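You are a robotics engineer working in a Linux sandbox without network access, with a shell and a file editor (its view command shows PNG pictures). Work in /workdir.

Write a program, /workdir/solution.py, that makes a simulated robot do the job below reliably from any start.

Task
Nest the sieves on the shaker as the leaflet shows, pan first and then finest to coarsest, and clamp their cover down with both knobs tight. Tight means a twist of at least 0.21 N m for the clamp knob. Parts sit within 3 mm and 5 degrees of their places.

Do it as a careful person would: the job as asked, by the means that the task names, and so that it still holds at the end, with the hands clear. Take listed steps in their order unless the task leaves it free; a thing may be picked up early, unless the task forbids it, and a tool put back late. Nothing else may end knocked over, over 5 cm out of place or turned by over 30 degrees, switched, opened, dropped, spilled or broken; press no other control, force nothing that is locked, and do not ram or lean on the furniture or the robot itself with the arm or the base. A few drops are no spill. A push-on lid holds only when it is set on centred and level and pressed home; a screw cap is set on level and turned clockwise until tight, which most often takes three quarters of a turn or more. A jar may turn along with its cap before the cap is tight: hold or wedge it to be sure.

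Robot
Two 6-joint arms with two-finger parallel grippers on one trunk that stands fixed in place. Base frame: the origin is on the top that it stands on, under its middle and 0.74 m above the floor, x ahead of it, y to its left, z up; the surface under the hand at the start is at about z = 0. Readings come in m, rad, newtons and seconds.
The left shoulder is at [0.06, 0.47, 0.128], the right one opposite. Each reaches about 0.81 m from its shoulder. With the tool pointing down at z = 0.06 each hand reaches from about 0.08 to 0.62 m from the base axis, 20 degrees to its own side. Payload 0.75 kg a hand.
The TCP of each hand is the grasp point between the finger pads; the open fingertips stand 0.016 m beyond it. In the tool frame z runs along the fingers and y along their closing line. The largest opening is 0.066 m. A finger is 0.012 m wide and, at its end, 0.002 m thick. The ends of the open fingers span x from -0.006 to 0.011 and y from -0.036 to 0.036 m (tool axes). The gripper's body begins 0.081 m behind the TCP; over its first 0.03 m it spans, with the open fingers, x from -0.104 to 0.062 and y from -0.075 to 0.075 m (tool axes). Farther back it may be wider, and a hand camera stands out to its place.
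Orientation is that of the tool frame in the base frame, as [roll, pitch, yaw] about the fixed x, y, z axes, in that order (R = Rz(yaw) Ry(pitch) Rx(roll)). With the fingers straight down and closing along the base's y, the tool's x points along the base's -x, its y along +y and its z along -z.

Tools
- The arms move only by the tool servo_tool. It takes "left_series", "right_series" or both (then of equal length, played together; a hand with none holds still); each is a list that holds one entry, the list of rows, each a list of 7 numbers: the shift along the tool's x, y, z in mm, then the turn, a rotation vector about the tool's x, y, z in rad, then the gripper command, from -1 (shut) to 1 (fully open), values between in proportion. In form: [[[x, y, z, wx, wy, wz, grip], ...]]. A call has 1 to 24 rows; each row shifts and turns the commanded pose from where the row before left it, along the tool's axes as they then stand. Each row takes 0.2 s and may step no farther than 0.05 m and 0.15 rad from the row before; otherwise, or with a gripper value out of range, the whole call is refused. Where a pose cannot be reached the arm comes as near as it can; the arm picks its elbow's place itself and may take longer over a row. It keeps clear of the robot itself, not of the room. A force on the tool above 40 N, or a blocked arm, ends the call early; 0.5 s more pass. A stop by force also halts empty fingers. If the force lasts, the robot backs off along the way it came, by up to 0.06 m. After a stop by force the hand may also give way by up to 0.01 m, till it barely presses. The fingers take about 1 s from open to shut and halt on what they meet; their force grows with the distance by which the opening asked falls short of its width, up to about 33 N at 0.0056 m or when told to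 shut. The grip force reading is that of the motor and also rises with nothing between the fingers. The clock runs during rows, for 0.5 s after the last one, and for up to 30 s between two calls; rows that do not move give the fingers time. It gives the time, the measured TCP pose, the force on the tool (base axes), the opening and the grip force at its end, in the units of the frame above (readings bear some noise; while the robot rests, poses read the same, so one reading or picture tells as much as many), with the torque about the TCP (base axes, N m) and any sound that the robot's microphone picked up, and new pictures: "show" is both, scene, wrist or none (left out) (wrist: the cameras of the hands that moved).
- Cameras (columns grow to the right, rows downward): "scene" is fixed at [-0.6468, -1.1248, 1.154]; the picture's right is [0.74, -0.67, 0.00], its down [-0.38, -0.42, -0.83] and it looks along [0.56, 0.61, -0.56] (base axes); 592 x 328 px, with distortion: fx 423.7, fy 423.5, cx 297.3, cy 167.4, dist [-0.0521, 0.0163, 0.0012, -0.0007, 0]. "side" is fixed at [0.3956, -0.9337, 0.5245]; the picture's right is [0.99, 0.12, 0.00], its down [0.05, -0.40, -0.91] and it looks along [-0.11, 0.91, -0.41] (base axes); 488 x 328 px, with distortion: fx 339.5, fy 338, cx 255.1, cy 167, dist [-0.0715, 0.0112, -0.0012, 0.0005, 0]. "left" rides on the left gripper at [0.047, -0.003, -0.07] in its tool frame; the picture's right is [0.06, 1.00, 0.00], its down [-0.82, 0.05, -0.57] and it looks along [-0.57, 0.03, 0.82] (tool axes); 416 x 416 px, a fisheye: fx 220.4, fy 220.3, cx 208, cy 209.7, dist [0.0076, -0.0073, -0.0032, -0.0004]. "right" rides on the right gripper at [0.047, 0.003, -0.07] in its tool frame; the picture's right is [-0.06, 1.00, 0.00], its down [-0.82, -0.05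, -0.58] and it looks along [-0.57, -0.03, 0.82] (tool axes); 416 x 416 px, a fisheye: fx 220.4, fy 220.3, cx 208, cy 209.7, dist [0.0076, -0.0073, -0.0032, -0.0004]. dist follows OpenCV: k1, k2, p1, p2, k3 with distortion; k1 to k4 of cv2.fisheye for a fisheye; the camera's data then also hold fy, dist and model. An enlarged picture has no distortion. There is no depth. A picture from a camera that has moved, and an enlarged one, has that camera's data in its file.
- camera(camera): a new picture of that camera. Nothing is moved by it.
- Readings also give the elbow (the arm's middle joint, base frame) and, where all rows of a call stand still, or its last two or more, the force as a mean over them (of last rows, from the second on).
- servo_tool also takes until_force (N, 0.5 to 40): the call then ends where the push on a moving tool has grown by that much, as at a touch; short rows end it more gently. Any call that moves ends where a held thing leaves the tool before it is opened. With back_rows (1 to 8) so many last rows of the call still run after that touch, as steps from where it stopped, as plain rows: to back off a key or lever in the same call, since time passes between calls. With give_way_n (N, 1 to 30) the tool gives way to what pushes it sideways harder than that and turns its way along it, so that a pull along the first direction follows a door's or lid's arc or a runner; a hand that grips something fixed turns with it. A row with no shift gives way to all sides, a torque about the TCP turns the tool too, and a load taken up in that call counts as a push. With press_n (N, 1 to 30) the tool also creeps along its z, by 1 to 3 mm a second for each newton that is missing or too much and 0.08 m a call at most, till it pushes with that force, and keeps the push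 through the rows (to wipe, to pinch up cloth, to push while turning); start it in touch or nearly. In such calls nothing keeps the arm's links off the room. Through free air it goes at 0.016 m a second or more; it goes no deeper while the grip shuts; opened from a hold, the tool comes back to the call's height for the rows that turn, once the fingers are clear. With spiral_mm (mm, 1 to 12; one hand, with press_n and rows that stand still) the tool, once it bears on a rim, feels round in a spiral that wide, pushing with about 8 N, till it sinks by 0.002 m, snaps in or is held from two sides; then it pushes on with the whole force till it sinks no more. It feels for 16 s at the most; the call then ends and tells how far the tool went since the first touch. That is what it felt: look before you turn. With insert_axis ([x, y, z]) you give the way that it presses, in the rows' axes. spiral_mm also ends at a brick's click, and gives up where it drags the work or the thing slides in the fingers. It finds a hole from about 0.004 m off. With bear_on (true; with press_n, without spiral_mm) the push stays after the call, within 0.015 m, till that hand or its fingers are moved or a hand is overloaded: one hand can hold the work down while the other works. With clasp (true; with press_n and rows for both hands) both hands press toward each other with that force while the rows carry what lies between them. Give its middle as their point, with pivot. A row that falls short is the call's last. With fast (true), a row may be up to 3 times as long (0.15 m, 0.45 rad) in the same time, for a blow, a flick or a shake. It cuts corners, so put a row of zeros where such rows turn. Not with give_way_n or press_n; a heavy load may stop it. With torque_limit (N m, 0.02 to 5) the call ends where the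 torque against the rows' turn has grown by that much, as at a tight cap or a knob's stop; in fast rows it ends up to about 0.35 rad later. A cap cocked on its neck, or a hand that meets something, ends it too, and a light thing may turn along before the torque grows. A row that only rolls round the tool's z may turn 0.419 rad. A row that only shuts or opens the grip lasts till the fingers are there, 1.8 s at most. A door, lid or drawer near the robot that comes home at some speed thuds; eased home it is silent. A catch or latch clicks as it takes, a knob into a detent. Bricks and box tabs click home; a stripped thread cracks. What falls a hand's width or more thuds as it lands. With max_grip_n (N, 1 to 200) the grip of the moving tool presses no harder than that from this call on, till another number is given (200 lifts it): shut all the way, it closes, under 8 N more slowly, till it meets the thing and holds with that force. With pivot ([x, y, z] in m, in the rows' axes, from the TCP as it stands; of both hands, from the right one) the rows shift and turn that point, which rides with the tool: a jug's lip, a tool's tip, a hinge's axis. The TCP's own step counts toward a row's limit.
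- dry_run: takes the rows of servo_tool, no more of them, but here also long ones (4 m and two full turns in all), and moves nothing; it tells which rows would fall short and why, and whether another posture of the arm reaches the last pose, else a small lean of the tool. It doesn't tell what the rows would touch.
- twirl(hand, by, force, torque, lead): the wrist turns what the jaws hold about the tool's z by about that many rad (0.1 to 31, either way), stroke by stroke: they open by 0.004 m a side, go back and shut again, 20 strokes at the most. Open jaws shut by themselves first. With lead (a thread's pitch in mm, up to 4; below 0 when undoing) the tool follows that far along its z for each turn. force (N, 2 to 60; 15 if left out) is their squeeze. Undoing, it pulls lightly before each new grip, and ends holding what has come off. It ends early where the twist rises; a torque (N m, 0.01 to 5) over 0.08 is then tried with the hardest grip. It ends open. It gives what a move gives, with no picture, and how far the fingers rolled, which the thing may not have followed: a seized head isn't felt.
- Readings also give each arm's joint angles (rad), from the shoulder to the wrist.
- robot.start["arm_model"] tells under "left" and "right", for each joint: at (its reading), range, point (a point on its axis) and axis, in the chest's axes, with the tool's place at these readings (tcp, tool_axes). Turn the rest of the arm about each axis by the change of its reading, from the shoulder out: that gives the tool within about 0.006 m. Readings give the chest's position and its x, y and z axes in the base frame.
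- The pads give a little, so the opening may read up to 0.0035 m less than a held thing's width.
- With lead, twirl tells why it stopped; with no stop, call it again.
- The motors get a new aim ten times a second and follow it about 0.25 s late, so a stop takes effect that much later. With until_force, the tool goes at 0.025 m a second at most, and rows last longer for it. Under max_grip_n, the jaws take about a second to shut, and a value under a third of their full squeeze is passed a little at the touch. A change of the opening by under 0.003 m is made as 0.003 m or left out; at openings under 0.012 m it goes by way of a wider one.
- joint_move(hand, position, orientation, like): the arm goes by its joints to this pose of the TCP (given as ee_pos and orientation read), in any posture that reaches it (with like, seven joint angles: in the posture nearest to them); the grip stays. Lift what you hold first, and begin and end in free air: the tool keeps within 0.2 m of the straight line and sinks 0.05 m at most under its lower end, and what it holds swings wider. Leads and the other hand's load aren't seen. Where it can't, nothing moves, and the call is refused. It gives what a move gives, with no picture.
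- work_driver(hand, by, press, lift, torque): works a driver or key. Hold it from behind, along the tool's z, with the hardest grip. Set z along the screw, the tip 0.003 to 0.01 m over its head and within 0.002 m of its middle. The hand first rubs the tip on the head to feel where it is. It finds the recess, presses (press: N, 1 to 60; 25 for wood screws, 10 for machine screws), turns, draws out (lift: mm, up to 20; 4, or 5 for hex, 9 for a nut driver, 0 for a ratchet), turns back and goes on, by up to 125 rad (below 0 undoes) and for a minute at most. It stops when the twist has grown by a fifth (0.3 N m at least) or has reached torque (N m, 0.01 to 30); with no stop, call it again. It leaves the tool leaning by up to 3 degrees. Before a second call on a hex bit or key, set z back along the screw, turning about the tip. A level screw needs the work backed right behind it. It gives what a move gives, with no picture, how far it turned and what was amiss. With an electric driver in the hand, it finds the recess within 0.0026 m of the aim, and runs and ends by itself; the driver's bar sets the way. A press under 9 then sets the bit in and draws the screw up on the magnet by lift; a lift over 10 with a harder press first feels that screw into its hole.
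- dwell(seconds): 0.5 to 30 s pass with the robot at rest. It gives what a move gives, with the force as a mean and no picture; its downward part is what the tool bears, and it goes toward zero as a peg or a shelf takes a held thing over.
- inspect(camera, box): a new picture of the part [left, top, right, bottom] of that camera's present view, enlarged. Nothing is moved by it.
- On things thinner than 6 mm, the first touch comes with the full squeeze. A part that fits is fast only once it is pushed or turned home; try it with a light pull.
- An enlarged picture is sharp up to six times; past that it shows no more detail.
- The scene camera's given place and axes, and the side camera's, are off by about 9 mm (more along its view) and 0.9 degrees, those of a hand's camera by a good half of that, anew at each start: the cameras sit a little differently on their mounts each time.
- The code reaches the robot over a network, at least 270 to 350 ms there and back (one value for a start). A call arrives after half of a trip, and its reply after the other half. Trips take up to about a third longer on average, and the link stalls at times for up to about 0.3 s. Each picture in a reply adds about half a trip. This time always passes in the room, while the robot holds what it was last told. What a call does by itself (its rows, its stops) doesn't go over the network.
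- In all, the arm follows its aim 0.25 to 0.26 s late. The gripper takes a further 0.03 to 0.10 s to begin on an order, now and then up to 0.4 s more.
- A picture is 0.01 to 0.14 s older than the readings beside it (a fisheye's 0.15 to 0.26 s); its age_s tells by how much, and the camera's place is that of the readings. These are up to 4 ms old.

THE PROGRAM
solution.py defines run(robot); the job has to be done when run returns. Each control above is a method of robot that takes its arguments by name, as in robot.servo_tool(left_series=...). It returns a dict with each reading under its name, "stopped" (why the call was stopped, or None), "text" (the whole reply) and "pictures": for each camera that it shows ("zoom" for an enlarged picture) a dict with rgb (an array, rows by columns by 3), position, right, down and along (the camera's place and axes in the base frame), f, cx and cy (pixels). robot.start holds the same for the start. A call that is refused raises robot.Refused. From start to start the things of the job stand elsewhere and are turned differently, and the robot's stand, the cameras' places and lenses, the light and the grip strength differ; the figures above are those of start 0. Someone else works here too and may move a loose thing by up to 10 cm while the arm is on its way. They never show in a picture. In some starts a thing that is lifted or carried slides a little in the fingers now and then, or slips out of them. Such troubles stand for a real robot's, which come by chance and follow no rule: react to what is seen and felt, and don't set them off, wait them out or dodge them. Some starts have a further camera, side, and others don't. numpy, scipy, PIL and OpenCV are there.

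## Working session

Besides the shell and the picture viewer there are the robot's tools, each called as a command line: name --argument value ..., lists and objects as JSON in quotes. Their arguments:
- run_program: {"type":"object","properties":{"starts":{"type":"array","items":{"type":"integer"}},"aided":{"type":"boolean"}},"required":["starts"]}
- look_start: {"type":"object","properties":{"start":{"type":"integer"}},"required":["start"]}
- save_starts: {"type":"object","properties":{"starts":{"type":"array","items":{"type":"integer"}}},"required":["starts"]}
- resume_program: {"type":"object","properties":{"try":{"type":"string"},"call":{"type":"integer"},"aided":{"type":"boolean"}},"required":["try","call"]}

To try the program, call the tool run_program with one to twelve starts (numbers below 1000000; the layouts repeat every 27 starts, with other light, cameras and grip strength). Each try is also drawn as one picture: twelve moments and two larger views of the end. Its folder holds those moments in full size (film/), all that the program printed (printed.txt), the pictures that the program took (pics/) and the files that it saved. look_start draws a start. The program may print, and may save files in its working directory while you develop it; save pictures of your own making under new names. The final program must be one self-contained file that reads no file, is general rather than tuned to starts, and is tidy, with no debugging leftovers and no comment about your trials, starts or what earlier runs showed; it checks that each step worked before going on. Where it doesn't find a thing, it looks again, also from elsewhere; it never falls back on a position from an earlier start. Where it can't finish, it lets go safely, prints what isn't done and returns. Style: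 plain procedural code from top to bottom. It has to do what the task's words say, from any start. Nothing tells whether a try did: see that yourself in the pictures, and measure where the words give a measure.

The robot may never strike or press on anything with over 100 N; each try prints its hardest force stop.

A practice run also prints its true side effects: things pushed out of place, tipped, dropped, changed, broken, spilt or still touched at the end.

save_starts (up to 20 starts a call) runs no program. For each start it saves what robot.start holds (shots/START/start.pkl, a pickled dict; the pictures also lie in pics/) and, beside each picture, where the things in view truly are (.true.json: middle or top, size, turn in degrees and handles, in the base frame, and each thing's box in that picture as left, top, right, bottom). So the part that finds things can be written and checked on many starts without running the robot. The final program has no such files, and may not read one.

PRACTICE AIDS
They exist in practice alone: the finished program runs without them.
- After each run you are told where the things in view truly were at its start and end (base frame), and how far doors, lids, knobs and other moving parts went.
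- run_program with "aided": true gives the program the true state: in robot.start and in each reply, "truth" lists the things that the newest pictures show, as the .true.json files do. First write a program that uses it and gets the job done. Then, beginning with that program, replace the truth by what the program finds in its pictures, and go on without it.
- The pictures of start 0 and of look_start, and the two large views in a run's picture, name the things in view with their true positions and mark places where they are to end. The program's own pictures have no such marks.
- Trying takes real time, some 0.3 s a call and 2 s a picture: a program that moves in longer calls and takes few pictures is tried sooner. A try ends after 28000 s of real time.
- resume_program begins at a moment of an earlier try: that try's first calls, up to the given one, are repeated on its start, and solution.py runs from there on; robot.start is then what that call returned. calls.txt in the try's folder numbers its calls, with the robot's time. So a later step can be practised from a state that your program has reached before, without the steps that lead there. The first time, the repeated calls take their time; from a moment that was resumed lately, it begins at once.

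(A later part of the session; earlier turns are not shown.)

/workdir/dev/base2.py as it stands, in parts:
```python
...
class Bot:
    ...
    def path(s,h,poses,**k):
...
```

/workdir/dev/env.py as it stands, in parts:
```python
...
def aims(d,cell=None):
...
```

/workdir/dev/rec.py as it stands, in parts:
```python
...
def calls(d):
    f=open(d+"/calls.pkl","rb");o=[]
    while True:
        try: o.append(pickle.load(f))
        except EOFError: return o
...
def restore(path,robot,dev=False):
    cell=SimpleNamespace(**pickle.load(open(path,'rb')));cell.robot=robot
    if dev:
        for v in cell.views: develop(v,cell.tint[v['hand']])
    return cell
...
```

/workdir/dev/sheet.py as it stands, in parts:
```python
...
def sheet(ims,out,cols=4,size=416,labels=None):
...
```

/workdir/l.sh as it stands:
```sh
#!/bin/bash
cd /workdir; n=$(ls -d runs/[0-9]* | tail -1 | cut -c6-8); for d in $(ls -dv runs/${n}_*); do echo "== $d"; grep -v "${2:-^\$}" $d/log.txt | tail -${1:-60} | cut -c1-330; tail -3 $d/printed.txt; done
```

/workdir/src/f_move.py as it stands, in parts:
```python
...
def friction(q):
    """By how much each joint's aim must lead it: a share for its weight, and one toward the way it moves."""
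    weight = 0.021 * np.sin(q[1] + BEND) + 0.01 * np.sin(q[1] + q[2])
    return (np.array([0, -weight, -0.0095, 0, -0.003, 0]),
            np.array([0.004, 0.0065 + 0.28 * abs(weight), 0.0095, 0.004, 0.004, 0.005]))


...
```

```bash
cd /workdir && ./l.sh; python - <<'E'
exec(open('/workdir/dev/env.py').read())
F=sorted(glob.glob('runs/017_start0/k*.png'));F=[F[i] for i in (0,1,3,5,9,17)]
sheet([cv2.imread(f)[...,::-1] for f in F],'v/a.png',3,520,[os.path.basename(f) for f in F])
E
```

```text
== runs/018_start0
right q2 1.15 1.3 [] 0.6 | 2.5 [] 1.8 [] 4.4 [] 2.0 [] 1.1 [] 0.3 | [-1.2  0.6  0.9]
right q2 0.84 4.6 [] 2.8 [] 3.2 [2] 1.5 [2] 1.3 [2] 0.7 | 6.5 [] 2.7 [] 2.4 [] 1.2 [2] 1.1 [2] 1.7 [2] 1.7 [] 4.3 [] | [ 1.3 -1.8  1.4]
right q2 0.72 2.7 [] 1.6 [] 2.3 [] 1.7 [] 0.5 | 1.3 [] 2.0 [] 1.9 [] 2.0 [] 2.4 [] 1.8 [] 4.0 [] 2.3 [] | [-0.8  0.1  0.1]
right q2 0.79 3.2 [] 1.8 [] 4.4 [] 1.0 [] 2.8 [] 0.7 | 3.3 [] 0.7 | [ 0.7 -1.5 -0.1]
right q2 0.91 9.0 [] 3.8 [] 3.1 [] 2.4 [] 3.0 [] 2.7 [] 3.4 [] 1.1 [2] | 6.2 [] 2.1 [] 2.6 [] 2.7 [] 1.3 [] 3.0 [] 5.8 [] 1.0 | [-0.  -1.1  0.6]
right q2 0.85 2.2 [] 1.5 [] 1.8 [] 3.4 [] 1.8 [] 3.2 [] 3.5 [] 3.2 [2] | 4.4 [] 2.8 [] 2.3 [2] 2.5 [2] 3.2 [2] 0.8 | [-0.1 -1.7 -2.1]
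right q2 1.03 8.6 [] 2.3 [] 2.9 [] 2.7 [] 4.7 [] 1.7 [] 1.4 [] 5.6 [] | 2.8 [] 1.9 [] 1.4 [] 0.8 | [ 0.1 -0.1 -0.1]
right q2 0.98 4.2 [] 2.2 [] 1.9 [] 1.5 [] 1.8 [] 2.0 [2] 3.4 [2] 2.2 [] | 5.4 [] 5.2 [] 2.1 [] 2.1 [] 2.2 [] 2.0 [] 2.1 [] 4.5 [] | [ 0.5 -1.5 -0.1]
right q2 1.18 3.6 [] 2.2 [] 2.4 [] 0.6 | 0.9 | [-0.1  0.4 -1.7]
right q2 1.05 4.9 [] 1.5 [] 2.5 [] 2.3 [] 2.2 [] 1.0 [] 3.3 [2] 5.2 [2] | 7.2 [] 1.2 [] 1.7 [] 1.4 [] 3.5 [] 0.9 | [ 0.8 -1.2  1. ]
left q2 0.83 5.4 [] 1.4 [] 5.0 [2] 1.9 [2] 3.2 [2] 2.1 [] 3.4 [2] 2.7 [] | 1.5 [] 1.8 [] 0.8 | [0.3 0.2 1.5]
left q2 1.20 1.0 | 2.7 [] 1.6 [] 1.4 [] 2.7 [] 1.0 | [-1.7  0.6 -0.3]
left q2 0.85 5.3 [] 1.3 [] 4.9 [] 2.6 [] 1.6 [] 1.4 [] 2.5 [2] 2.7 [] | 2.5 [] 1.8 [] 1.2 [] 2.8 [] 2.4 [] 4.6 [] 4.2 [] 2.1 [2] | [ 0.9  0.6 -0.7]
left q2 1.14 4.0 [] 0.4 | 3.4 [] 2.7 [] 2.2 [] 2.3 [] 1.5 [] 2.7 [] 3.3 [] 3.7 [] | [ 0.6 -0.1 -2.8]
left q2 1.03 1.5 [] 3.9 [] 2.4 [] 0.9 | 1.0 [] 1.1 [] 2.0 [] 3.0 [] 3.4 [] 1.2 [] 4.2 [] 2.6 [] | [ 0.6  0.2 -3.6]
left q2 0.96 3.3 [2] 2.8 [] 3.4 [] 2.2 [2] 5.6 [] 2.1 [] 5.7 [] 2.5 [] | 4.9 [2] 4.4 [] 1.7 [2] 2.4 [] 0.7 | [-0.9 -0.5  0.4]
left q2 1.22 4.7 [] 2.8 [] 4.1 [] 4.0 [] 1.5 [] 1.4 [] 2.4 [] 4.3 [] | 2.9 [2] 2.7 [] 1.8 [] 2.5 [] 0.9 | [ 0.9  1.6 -4.1]
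left q2 1.25 4.9 [2] 1.9 [] 2.3 [2] 1.2 [] 4.5 [] 1.6 [] 1.4 [] 4.2 [] | 3.3 [2] 1.6 [] 2.1 [] 2.2 [] 3.1 [] 2.9 [] 0.4 | [ 1.3  0.4 -0.1]
left q2 1.31 0.6 | 1.5 [] 6.9 [] 3.2 [] 1.2 [] 1.9 [] 3.1 [] 0.6 | [ 1.1 -0.7 -2. ]
left q2 1.30 3.3 [] 5.3 [] 2.7 [] 1.5 [] 1.5 [] 1.0 | 2.6 [2] 1.5 [] 2.6 [] 2.2 [] 0.9 | [ 1.7  0.9 -1.4]
```

View /workdir/v/a.png

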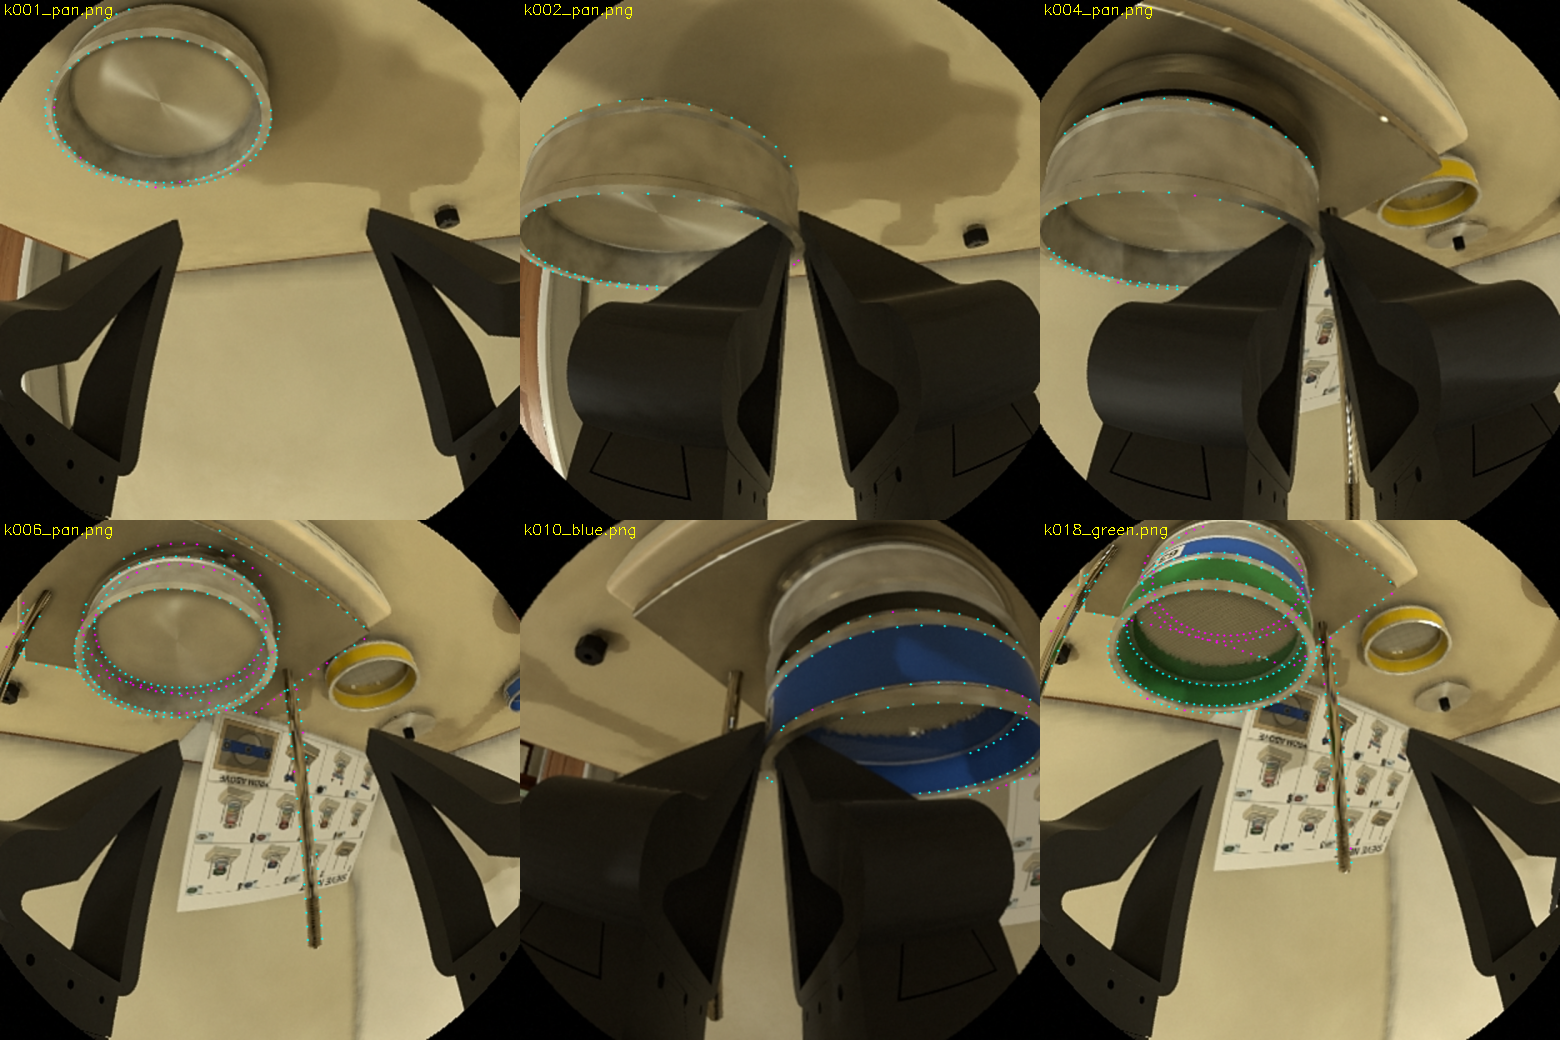

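```bash
cd /workdir && python - <<'E'
exec(open('/workdir/dev/env.py').read())
np.set_printoptions(precision=1,formatter={'float':lambda x:'%5.1f'%x})
A=aims('runs/018_start0',restore('runs/017_start0/cell_green.pkl',None))
for a,b in zip(A,A[1:]):
    if 1<=b[0]<=12 or 282<=b[0]<=316: print(b[0],b[2],'da',(b[3]-a[3])*1e3,'dq',(b[4]-a[4])*1e3,'e',(b[3]-b[4]-friction(b[4])[0])*1e3)
C=calls('runs/018_start0');print(C[5][2]['right_ee_pos'],C[5][2]['right_orientation'],C[5][2]['right_joint angles'])
E
```

```text
2 3 da [  0.0 -30.5  63.4   3.5 -36.5  -7.1] dq [ -0.5  -0.8  33.5   7.6 -25.1 -11.3] e [  3.6 -14.9  16.9   4.0 -13.7   1.7]
3 2 da [  0.0   0.0   0.0   0.0   0.0   0.0] dq [  0.2  -0.3   0.4  -0.1  -0.1   0.2] e [  3.4 -14.6  16.5   4.0 -13.6   1.6]
4 4 da [  0.0   0.0   0.0  -7.6  -1.3  12.9] dq [  0.5  -3.5   9.3  -4.3 -11.5   9.3] e [  3.0 -11.2   7.3   0.7  -3.4   5.2]
5 2 da [  0.0  -4.2  29.6  10.2 -23.7 -18.0] dq [ -0.5  -3.9  28.3   7.2 -19.6  -6.3] e [  3.5 -11.5   8.5   3.7  -7.4  -6.5]
6 2 da [  0.0   0.0   0.0   0.0   0.0   0.0] dq [  0.6  -0.1   0.2  -0.1  -0.2  -1.1] e [  2.9 -11.4   8.3   3.8  -7.2  -5.4]
7 4 da [  0.0   0.0  -0.0  -8.4  -3.5   8.3] dq [ -0.2  -0.6   2.2  -5.9  -8.6   0.5] e [  3.0 -10.8   6.1   1.4  -2.1   2.5]
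8 4 da [  0.0   0.0   0.0   8.2   7.2   0.5] dq [  0.1   0.8  -2.6   2.6  15.5   4.6] e [  2.9 -11.6   8.7   6.9 -10.4  -1.6]
9 4 da [  0.0  -0.0   0.0  -0.0 -14.2  -9.1] dq [  0.6  -0.9   0.2   2.6 -11.4  -5.4] e [  2.4 -10.7   8.6   4.3 -13.2  -5.2]
10 4 da [  0.0   0.0   0.0  -9.1  -0.3   9.5] dq [ -1.0  -1.4   2.7  -1.4  -6.2  -2.3] e [  3.3  -9.3   5.8  -3.4  -7.3   6.6]
11 4 da [  0.0  -0.0   0.0   0.0   7.7   2.3] dq [  0.5   0.2  -1.5  -1.1   3.1   0.9] e [  2.8  -9.6   7.3  -2.3  -2.7   8.1]
12 2 da [ -0.0  -1.6  12.3  10.5  -7.5  -3.8] dq [  0.5  -2.1  12.0   6.5  -7.8   2.0] e [  2.3  -9.0   7.6   1.7  -2.4   2.3]
282 2 da [  0.0  21.9  -7.2  -5.4   0.9   5.2] dq [ -0.9   0.4   1.6  -4.2   4.0  -1.7] e [  7.2  16.0 -13.5  -8.9   6.3  14.2]
283 2 da [  0.0   0.0   0.0   0.0   0.0   0.0] dq [  0.5   3.0  -4.0  -1.4   3.1   1.0] e [  6.7  13.1  -9.5  -7.4   3.2  13.3]
284 2 da [ 69.6 -167.0 183.5 -197.7 -39.8 278.2] dq [ 65.1 -144.7 159.2 -186.2 -30.7 270.7] e [ 11.2 -12.0  14.8 -18.9  -5.9  20.7]
285 3 da [  0.0  -5.5  41.4  -5.6 -34.8   9.9] dq [  1.1  -4.9  43.4 -12.0 -33.4  16.4] e [ 10.1 -12.6  12.8 -12.5  -7.3  14.3]
286 2 da [  0.0   0.0   0.0   0.0   0.0   0.0] dq [  0.5  -1.2   2.9  -1.4  -3.4   1.6] e [  9.5 -11.4   9.9 -11.0  -3.9  12.7]
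287 4 da [  0.0  -0.0   0.0  14.3  -0.5 -11.4] dq [  4.6  -0.8   1.3   2.5  -1.2   0.6] e [  4.9 -10.6   8.5   0.8  -3.2   0.6]
288 4 da [ -0.0  -0.0   0.0 -10.9  -0.3  10.2] dq [  1.3  -0.7   3.9  -2.4  -5.7   6.0] e [  3.6 -10.0   4.6  -7.7   2.2   4.9]
289 4 da [  0.0   0.0   0.0  -7.4   7.0   2.2] dq [ -0.8  -0.6   0.7  -4.9  10.7  -2.6] e [  4.4  -9.3   4.0 -10.2  -1.4   9.6]
290 4 da [  0.0   0.0  -0.0  -1.5 -13.7   2.6] dq [  0.3  -0.7  -0.4   0.7  -8.5   1.4] e [  4.2  -8.6   4.3 -12.4  -6.6  10.8]
291 4 da [ -0.0  -0.0   0.0  -2.7  -1.6   1.9] dq [ -0.5  -0.3  -0.8  -4.7  -0.9  -1.4] e [  4.7  -8.3   5.1 -10.4  -7.3  14.2]
292 4 da [  0.0   0.0  -0.0   8.0  -0.6   1.9] dq [  0.7  -1.6   2.2   5.7  -4.1   2.6] e [  3.9  -6.8   2.9  -8.1  -3.8  13.4]
293 4 da [  0.0   0.0   0.0 -10.0   0.0   1.7] dq [ -0.5   1.0  -2.4 -13.3  -4.2   9.3] e [  4.5  -7.8   5.3  -4.8   0.4   5.8]
294 4 da [ -0.0  -0.0   0.0  13.5  11.3 -12.9] dq [  0.4  -0.8   1.1  13.2   8.6  -8.2] e [  4.1  -7.0   4.2  -4.5   3.1   1.2]
295 2 da [ -0.0  -3.0  27.7  -7.4 -25.6  10.9] dq [  0.7   0.0  14.8  -3.0 -14.3   3.1] e [  3.4 -10.0  17.1  -8.9  -8.2   9.1]
296 2 da [  0.0   0.0   0.0   0.0   0.0   0.0] dq [ -0.7  -0.9   4.8   2.6  -3.7  -3.4] e [  4.1  -9.1  12.3 -11.5  -4.5  12.5]
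297 4 da [  0.0   0.0   6.1  -6.5  -5.3   5.5] dq [  0.4   0.0   8.3  -2.9  -6.6   2.9] e [  3.8  -9.1  10.1 -15.2  -3.1  15.1]
298 4 da [  0.0   0.0   0.0  -5.3  -0.4   4.4] dq [ -0.2  -1.2   1.4  -9.2   0.3   4.6] e [  3.9  -7.9   8.7 -11.3  -3.8  15.0]
299 4 da [  0.0   0.0  -0.0   7.8  -2.4   1.2] dq [ -0.4  -0.2  -0.5   7.3   3.0   1.0] e [  4.3  -7.8   9.2 -10.9  -9.3  15.2]
300 4 da [  0.0   0.0   0.0  -8.2  -4.7   0.0] dq [  1.6  -0.8   1.6 -10.8  -9.4   5.1] e [  2.8  -7.0   7.7  -8.2  -4.5  10.1]
301 2 da [  0.0  21.7   5.5  18.4  10.6 -18.1] dq [ -1.0   3.0  10.2  14.9  -0.7  -5.8] e [  3.7  11.7   3.0  -4.8   6.8  -2.1]
302 2 da [  0.0   0.0   0.0   0.0   0.0   0.0] dq [  0.9   0.8   2.7  -2.9  -0.6   3.0] e [  2.8  11.0   0.2  -1.9   7.4  -5.1]
303 2 da [ 32.5 -27.7 -74.1 -173.9 119.5 247.8] dq [ 22.2  -5.8 -67.2 -154.8 120.0 226.6] e [ 13.0 -11.1  -6.6 -21.0   6.9  16.1]
304 3 da [ -0.0  -5.0  59.6  -8.7 -40.5  16.6] dq [  0.6  -7.7  49.9 -12.7 -37.3  15.9] e [ 12.4  -8.6   3.0 -16.9   3.6  16.8]
305 2 da [  0.0   0.0   0.0   0.0   0.0   0.0] dq [  0.4  -0.1   0.8  -0.4  -0.5   0.7] e [ 12.1  -8.5   2.3 -16.5   4.1  16.1]
306 4 da [  0.0   0.0 -17.9  15.3   7.0 -12.5] dq [  3.7   0.4  -6.8   1.4   8.5  -0.5] e [  8.4  -8.9  -8.7  -2.6   2.6   4.1]
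307 4 da [  0.0   0.0   0.0   0.0  -9.1   0.0] dq [  1.5  -0.4  -8.8   0.2  -1.0   2.3] e [  6.9  -8.5   0.0  -2.8  -5.4   1.7]
308 4 da [ -0.0   0.0  23.3 -10.7  -4.8   9.3] dq [ -0.3  -0.1  13.7  -8.2  -6.2   3.7] e [  7.2  -8.4   9.7  -5.3  -4.0   7.4]
309 4 da [  0.0   0.0   0.0   7.5  -0.8   0.0] dq [  0.6  -1.7   3.8  10.6  -2.0   1.3] e [  6.6  -6.7   5.9  -8.5  -2.8   6.1]
310 4 da [  0.0   0.0   0.0 -14.7  -2.6   0.8] dq [  0.4   1.6  -1.8 -14.3   2.1   0.5] e [  6.2  -8.2   7.8  -8.9  -7.5   6.4]
311 4 da [  0.0   0.0   0.0   7.5  -1.9   0.7] dq [  0.0  -2.6   6.0   0.7 -12.5  -0.3] e [  6.2  -5.7   1.7  -2.1   3.1   7.4]
312 4 da [  0.0   0.0  -0.0   0.0   8.1   2.4] dq [  0.1   0.6  -0.8   9.0  12.2   1.2] e [  6.1  -6.3   2.5 -11.1  -1.0   8.6]
313 4 da [  0.0  -0.0   0.0 -13.0 -11.9   1.6] dq [ -0.8  -0.8   0.1 -14.5 -14.0   3.2] e [  6.9  -5.5   2.4  -9.6   1.1   6.9]
314 2 da [  0.0  19.9  21.7   1.7  -6.4   9.4] dq [  2.0   7.3  14.0  -5.5  -4.6  14.4] e [  4.9   7.2  10.1  -2.4  -0.7   2.0]
315 2 da [  0.0   0.0   0.0   0.0   0.0   0.0] dq [  0.1   0.2   1.8   3.3  -1.5   0.4] e [  4.8   7.1   8.4  -5.7   0.8   1.6]
316 4 da [  0.0   0.0 -21.6   9.0  18.2 -13.0] dq [ -0.3   0.6  -7.6   7.8  17.3 -10.2] e [  5.1   6.5  -5.7  -4.5   1.7  -1.2]
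[0.4406, -0.0981, 0.2911] [-3.069, 0.63, -2.112] [0.737, 0.202, 0.0, 1.227, 0.112, 1.089, -0.29]
```

```bash
cd /workdir; ls; ls src dev runs | head -120; wc -l src/*.py; cat b.sh l.sh
```

```text
__pycache__
b.sh
dev
l.sh
pics
runs
shots
solution.py
src
start0
v
dev:
ba.py
base0.py
base1.py
base2.py
cal.py
e10.py
e11.py
e12.py
e20.py
e21.py
e22.py
e23.py
e9.py
env.py
rec.py
sh.py
sheet.py
t1.py
t10.py
t11.py
t12.py
t13.py
t14.py
t15.py
t16.py
t2.py
t20.py
t21.py
t22.py
t23.py
t24.py
t25.py
t26.py
t27.py
t28.py
t29.py
t3.py
t4.py
t5.py
t6.py
t7.py
t8.py
t9.py
vis1.py

runs:
003_start1
004_start0
005_start0
006_start0
007_start0
007_start1
007_start2
008_start0
009_start0
010_start0
011_start0
011_start1
012_start0
012_start1
012_start10
012_start11
012_start12
012_start13
012_start14
012_start15
012_start16
012_start17
012_start18
012_start19
012_start2
012_start20
012_start21
012_start22
012_start23
012_start3
012_start4
012_start5
012_start6
012_start7
012_start8
012_start9
013_start12
013_start13
013_start14
013_start15
013_start16
013_start17
013_start18
013_start19
013_start20
013_start21
013_start22
013_start23
014_start0
015_start0
016_start0
017_start0
018_start0

src:
a_kin.py
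b_pic.py
c_find.py
d_fit.py
e_room.py
f_move.py
g_carry.py
   95 src/a_kin.py
   77 src/b_pic.py
  124 src/c_find.py
  189 src/d_fit.py
  142 src/e_room.py
  239 src/f_move.py
  128 src/g_carry.py
  994 total
#!/bin/bash
cd /workdir; cat src/*.py dev/rec.py dev/$1.py > solution.py; python -m py_compile solution.py
#!/bin/bash
cd /workdir; n=$(ls -d runs/[0-9]* | tail -1 | cut -c6-8); for d in $(ls -dv runs/${n}_*); do echo "== $d"; grep -v "${2:-^\$}" $d/log.txt | tail -${1:-60} | cut -c1-330; tail -3 $d/printed.txt; done
```

```bash
cd /workdir; cat src/a_kin.py src/b_pic.py
```

```text
"""Nest the sieves on the shaker, put on cover and clamp bar, and tighten both knobs."""
from types import SimpleNamespace

import cv2
import numpy as np
from scipy.optimize import least_squares
from scipy.sparse.csgraph import dijkstra
from scipy.spatial.transform import Rotation

# ---------------------------------------------------------------- geometry

UP = np.array([0.0, 0.0, 1.0])
HANDS = ("right", "left")
SIDE = {"right": -1, "left": 1}
SHOULDER = {h: np.array([0.06, 0.47 * SIDE[h], 0.128]) for h in HANDS}
UPPER_ARM, FOREARM, HAND, BEND = 0.30585, 0.3, 0.1997, 0.19596
# The useful range of the right arm's joints; the left arm's is its mirror image.
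Q_MIN = np.array([-1.2, -0.8, 0.6, -2.85, 0.33, -2.85])
Q_MAX = np.array([1.3, 1.15, 2.85, 2.85, 2.12, 2.85])


class Trouble(Exception):
    """A step that could not be done."""


def rot(v):
    return cv2.Rodrigues(np.asarray(v, float))[0]


def rotvec(R):
    return Rotation.from_matrix(R).as_rotvec()


def rz(a):
    R = np.zeros(np.shape(a) + (3, 3))
    R[..., 0, 0] = R[..., 1, 1] = np.cos(a)
    R[..., 1, 0], R[..., 0, 1], R[..., 2, 2] = np.sin(a), -np.sin(a), 1
    return R


def ry(a):
    return rz(a)[..., [1, 2, 0], :][..., [1, 2, 0]]


def unit(v):
    return v / (np.linalg.norm(v, axis=-1, keepdims=True) + 1e-12)


def wrap(a):
    return (a + np.pi) % (2 * np.pi) - np.pi


def heading(v):
    return np.arctan2(v[..., 1], v[..., 0])


def leaning(yaw, tilt):
    """Tool axes with the fingers down, swung forward by tilt along yaw; they close level."""
    return rz(yaw) @ ry(np.pi - tilt)


def chain(hand, q):
    """Elbow, wrist and tool axes at these joint angles (one set or many)."""
    q = np.moveaxis(q, -1, 0)
    elbow = SHOULDER[hand] + (rz(q[0]) @ ry(q[1] + BEND))[..., 2] * UPPER_ARM
    fore = rz(q[0]) @ ry(q[1] + q[2])
    return elbow, elbow + fore[..., 2] * FOREARM, fore @ rz(q[3]) @ ry(q[4]) @ rz(q[5])


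def forward(hand, q):
    _, wrist, R = chain(hand, q)
    return wrist + R[..., 2] * HAND, R


def inverse(hand, p, R):
    w = p - R[..., 2] * HAND - SHOULDER[hand]
    c = np.clip(((w * w).sum(-1) - UPPER_ARM ** 2 - FOREARM ** 2) / (2 * UPPER_ARM * FOREARM), -1, 1)
    bend, waist = np.arccos(c), heading(w)
    lift = (np.arctan2(np.hypot(w[..., 0], w[..., 1]), w[..., 2])
            - np.arctan2(FOREARM * np.sin(bend), UPPER_ARM + FOREARM * c))
    M = np.swapaxes(rz(waist) @ ry(lift + bend), -1, -2) @ R
    return np.stack([waist, lift - BEND, bend + BEND, heading(M[..., 2]), np.arccos(np.clip(M[..., 2, 2], -1, 1)),
                     np.arctan2(M[..., 2, 1], -M[..., 2, 0])], -1)


def mirrored(hand, q):
    return q * [-SIDE[hand], 1, 1, -SIDE[hand], 1, -SIDE[hand]]


def slack(hand, q):
    """How far the nearest joint is from the end of its useful range."""
    q = mirrored(hand, q)
    return np.minimum(q - Q_MIN, Q_MAX - q).min(-1)


# ---------------------------------------------------------------- pictures

# Direction of each colour in the plane (red - green, blue - green), and the least saturation that counts.
HUE = {"blue": (-0.32, 0.95, 0.24), "green": (-0.92, -0.39, 0.04), "yellow": (0.2, -0.98, 0.12),
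       "orange": (0.8, -0.6, 0.04), "red": (1.0, -0.03, 0.05), "bar": (-0.32, 0.95, 0.4)}


def camera_axes(picture):
    U, _, V = np.linalg.svd(np.array([picture["right"], picture["down"], picture["along"]]).T)
    return U @ V


def read_pose(reply, hand):
    turn = Rotation.from_euler("xyz", reply[hand + "_orientation"])
    return np.array(reply[hand + "_ee_pos"]), turn.as_matrix()


def camera_mount(start, hand):
    """The given place and axes of a hand's camera in its tool frame."""
    p, R = read_pose(start, hand)
    picture = start["pictures"][hand]
    return R.T @ (picture["position"] - p), R.T @ camera_axes(picture)


def make_view(hand, mount, picture):
    """A picture together with the joint readings at which it was taken."""
    R = camera_axes(picture) @ mount[1].T
    return dict(picture, hand=hand, mount=mount, wide=picture.get("model") == "fisheye",
                q=inverse(hand, picture["position"] - R @ mount[0], R))


def eye(view, errors):
    """True place and axes of a view's camera. errors: six joint offsets, mount shift, mount turn."""
    p, R = forward(view["hand"], view["q"] + errors[:6])
    return p + R @ (view["mount"][0] + errors[6:9]), R @ rot(errors[9:]) @ view["mount"][1]


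def lens(view, c):
    """Pixels of points given in the camera's axes."""
    if view["wide"]:
        r = np.hypot(c[..., 0], c[..., 1]) + 1e-12
        a = np.arctan2(r, c[..., 2])
        xy = c[..., :2] * (a * np.polyval([*view["dist"][::-1], 1], np.minimum(a * a, 1.7)) / r)[..., None]
    else:
        xy = c[..., :2] / np.maximum(c[..., 2:], 1e-3)
    return xy * [view["f"], view.get("fy", view["f"])] + [view["cx"], view["cy"]]


def sample(image, pixels):
    """Image values at pixels given as an array of rows by columns by 2; zero outside."""
    return cv2.remap(image, np.clip(pixels, -9, 9999).astype(np.float32), None, cv2.INTER_LINEAR)


def table_tint(views):
    """The colour of the table top, which fills most of these views."""
    rgb = np.concatenate([v["rgb"][30:160:3, 90:330:3].reshape(-1, 3) for v in views]).astype(np.float32) + 1
    rgb = rgb[rgb.mean(1) > 0.7 * np.median(rgb.mean(1))]
    return np.median(rgb / rgb.mean(1, keepdims=True), 0)


def develop(view, tint):
    """Add brightness and two colour channels, and a mask of what the dark robot does not cover."""
    rgb = cv2.GaussianBlur(view["rgb"].astype(np.float32), (0, 0), 0.6) / tint
    grey = rgb.mean(2)
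    level = np.percentile(grey, 75)
    scale = 0.7 * cv2.GaussianBlur(grey, (0, 0), 25) + 0.4 * level + 3
    view["F"] = np.dstack([grey, rgb[..., 0] - rgb[..., 1], rgb[..., 2] - rgb[..., 1]]) / scale[..., None]
    dark = (cv2.GaussianBlur(rgb, (0, 0), 1).max(2) < 0.45 * level) & (np.ptp(rgb, axis=2) < 0.2 * level)
    dark = cv2.morphologyEx(dark.astype(np.uint8), cv2.MORPH_OPEN, np.ones((5, 5), np.uint8))
    labels = cv2.connectedComponents(dark)[1]
    border = np.concatenate([labels[0], labels[-1], labels[:, 0], labels[:, -1]])
    robot = np.isin(labels, border[border > 0]).astype(np.uint8)
    robot[[0, -1]] = robot[:, [0, -1]] = 1
    view["open"] = 1 - cv2.dilate(robot, np.ones((7, 7), np.uint8)).astype(np.float32)
    return view
```

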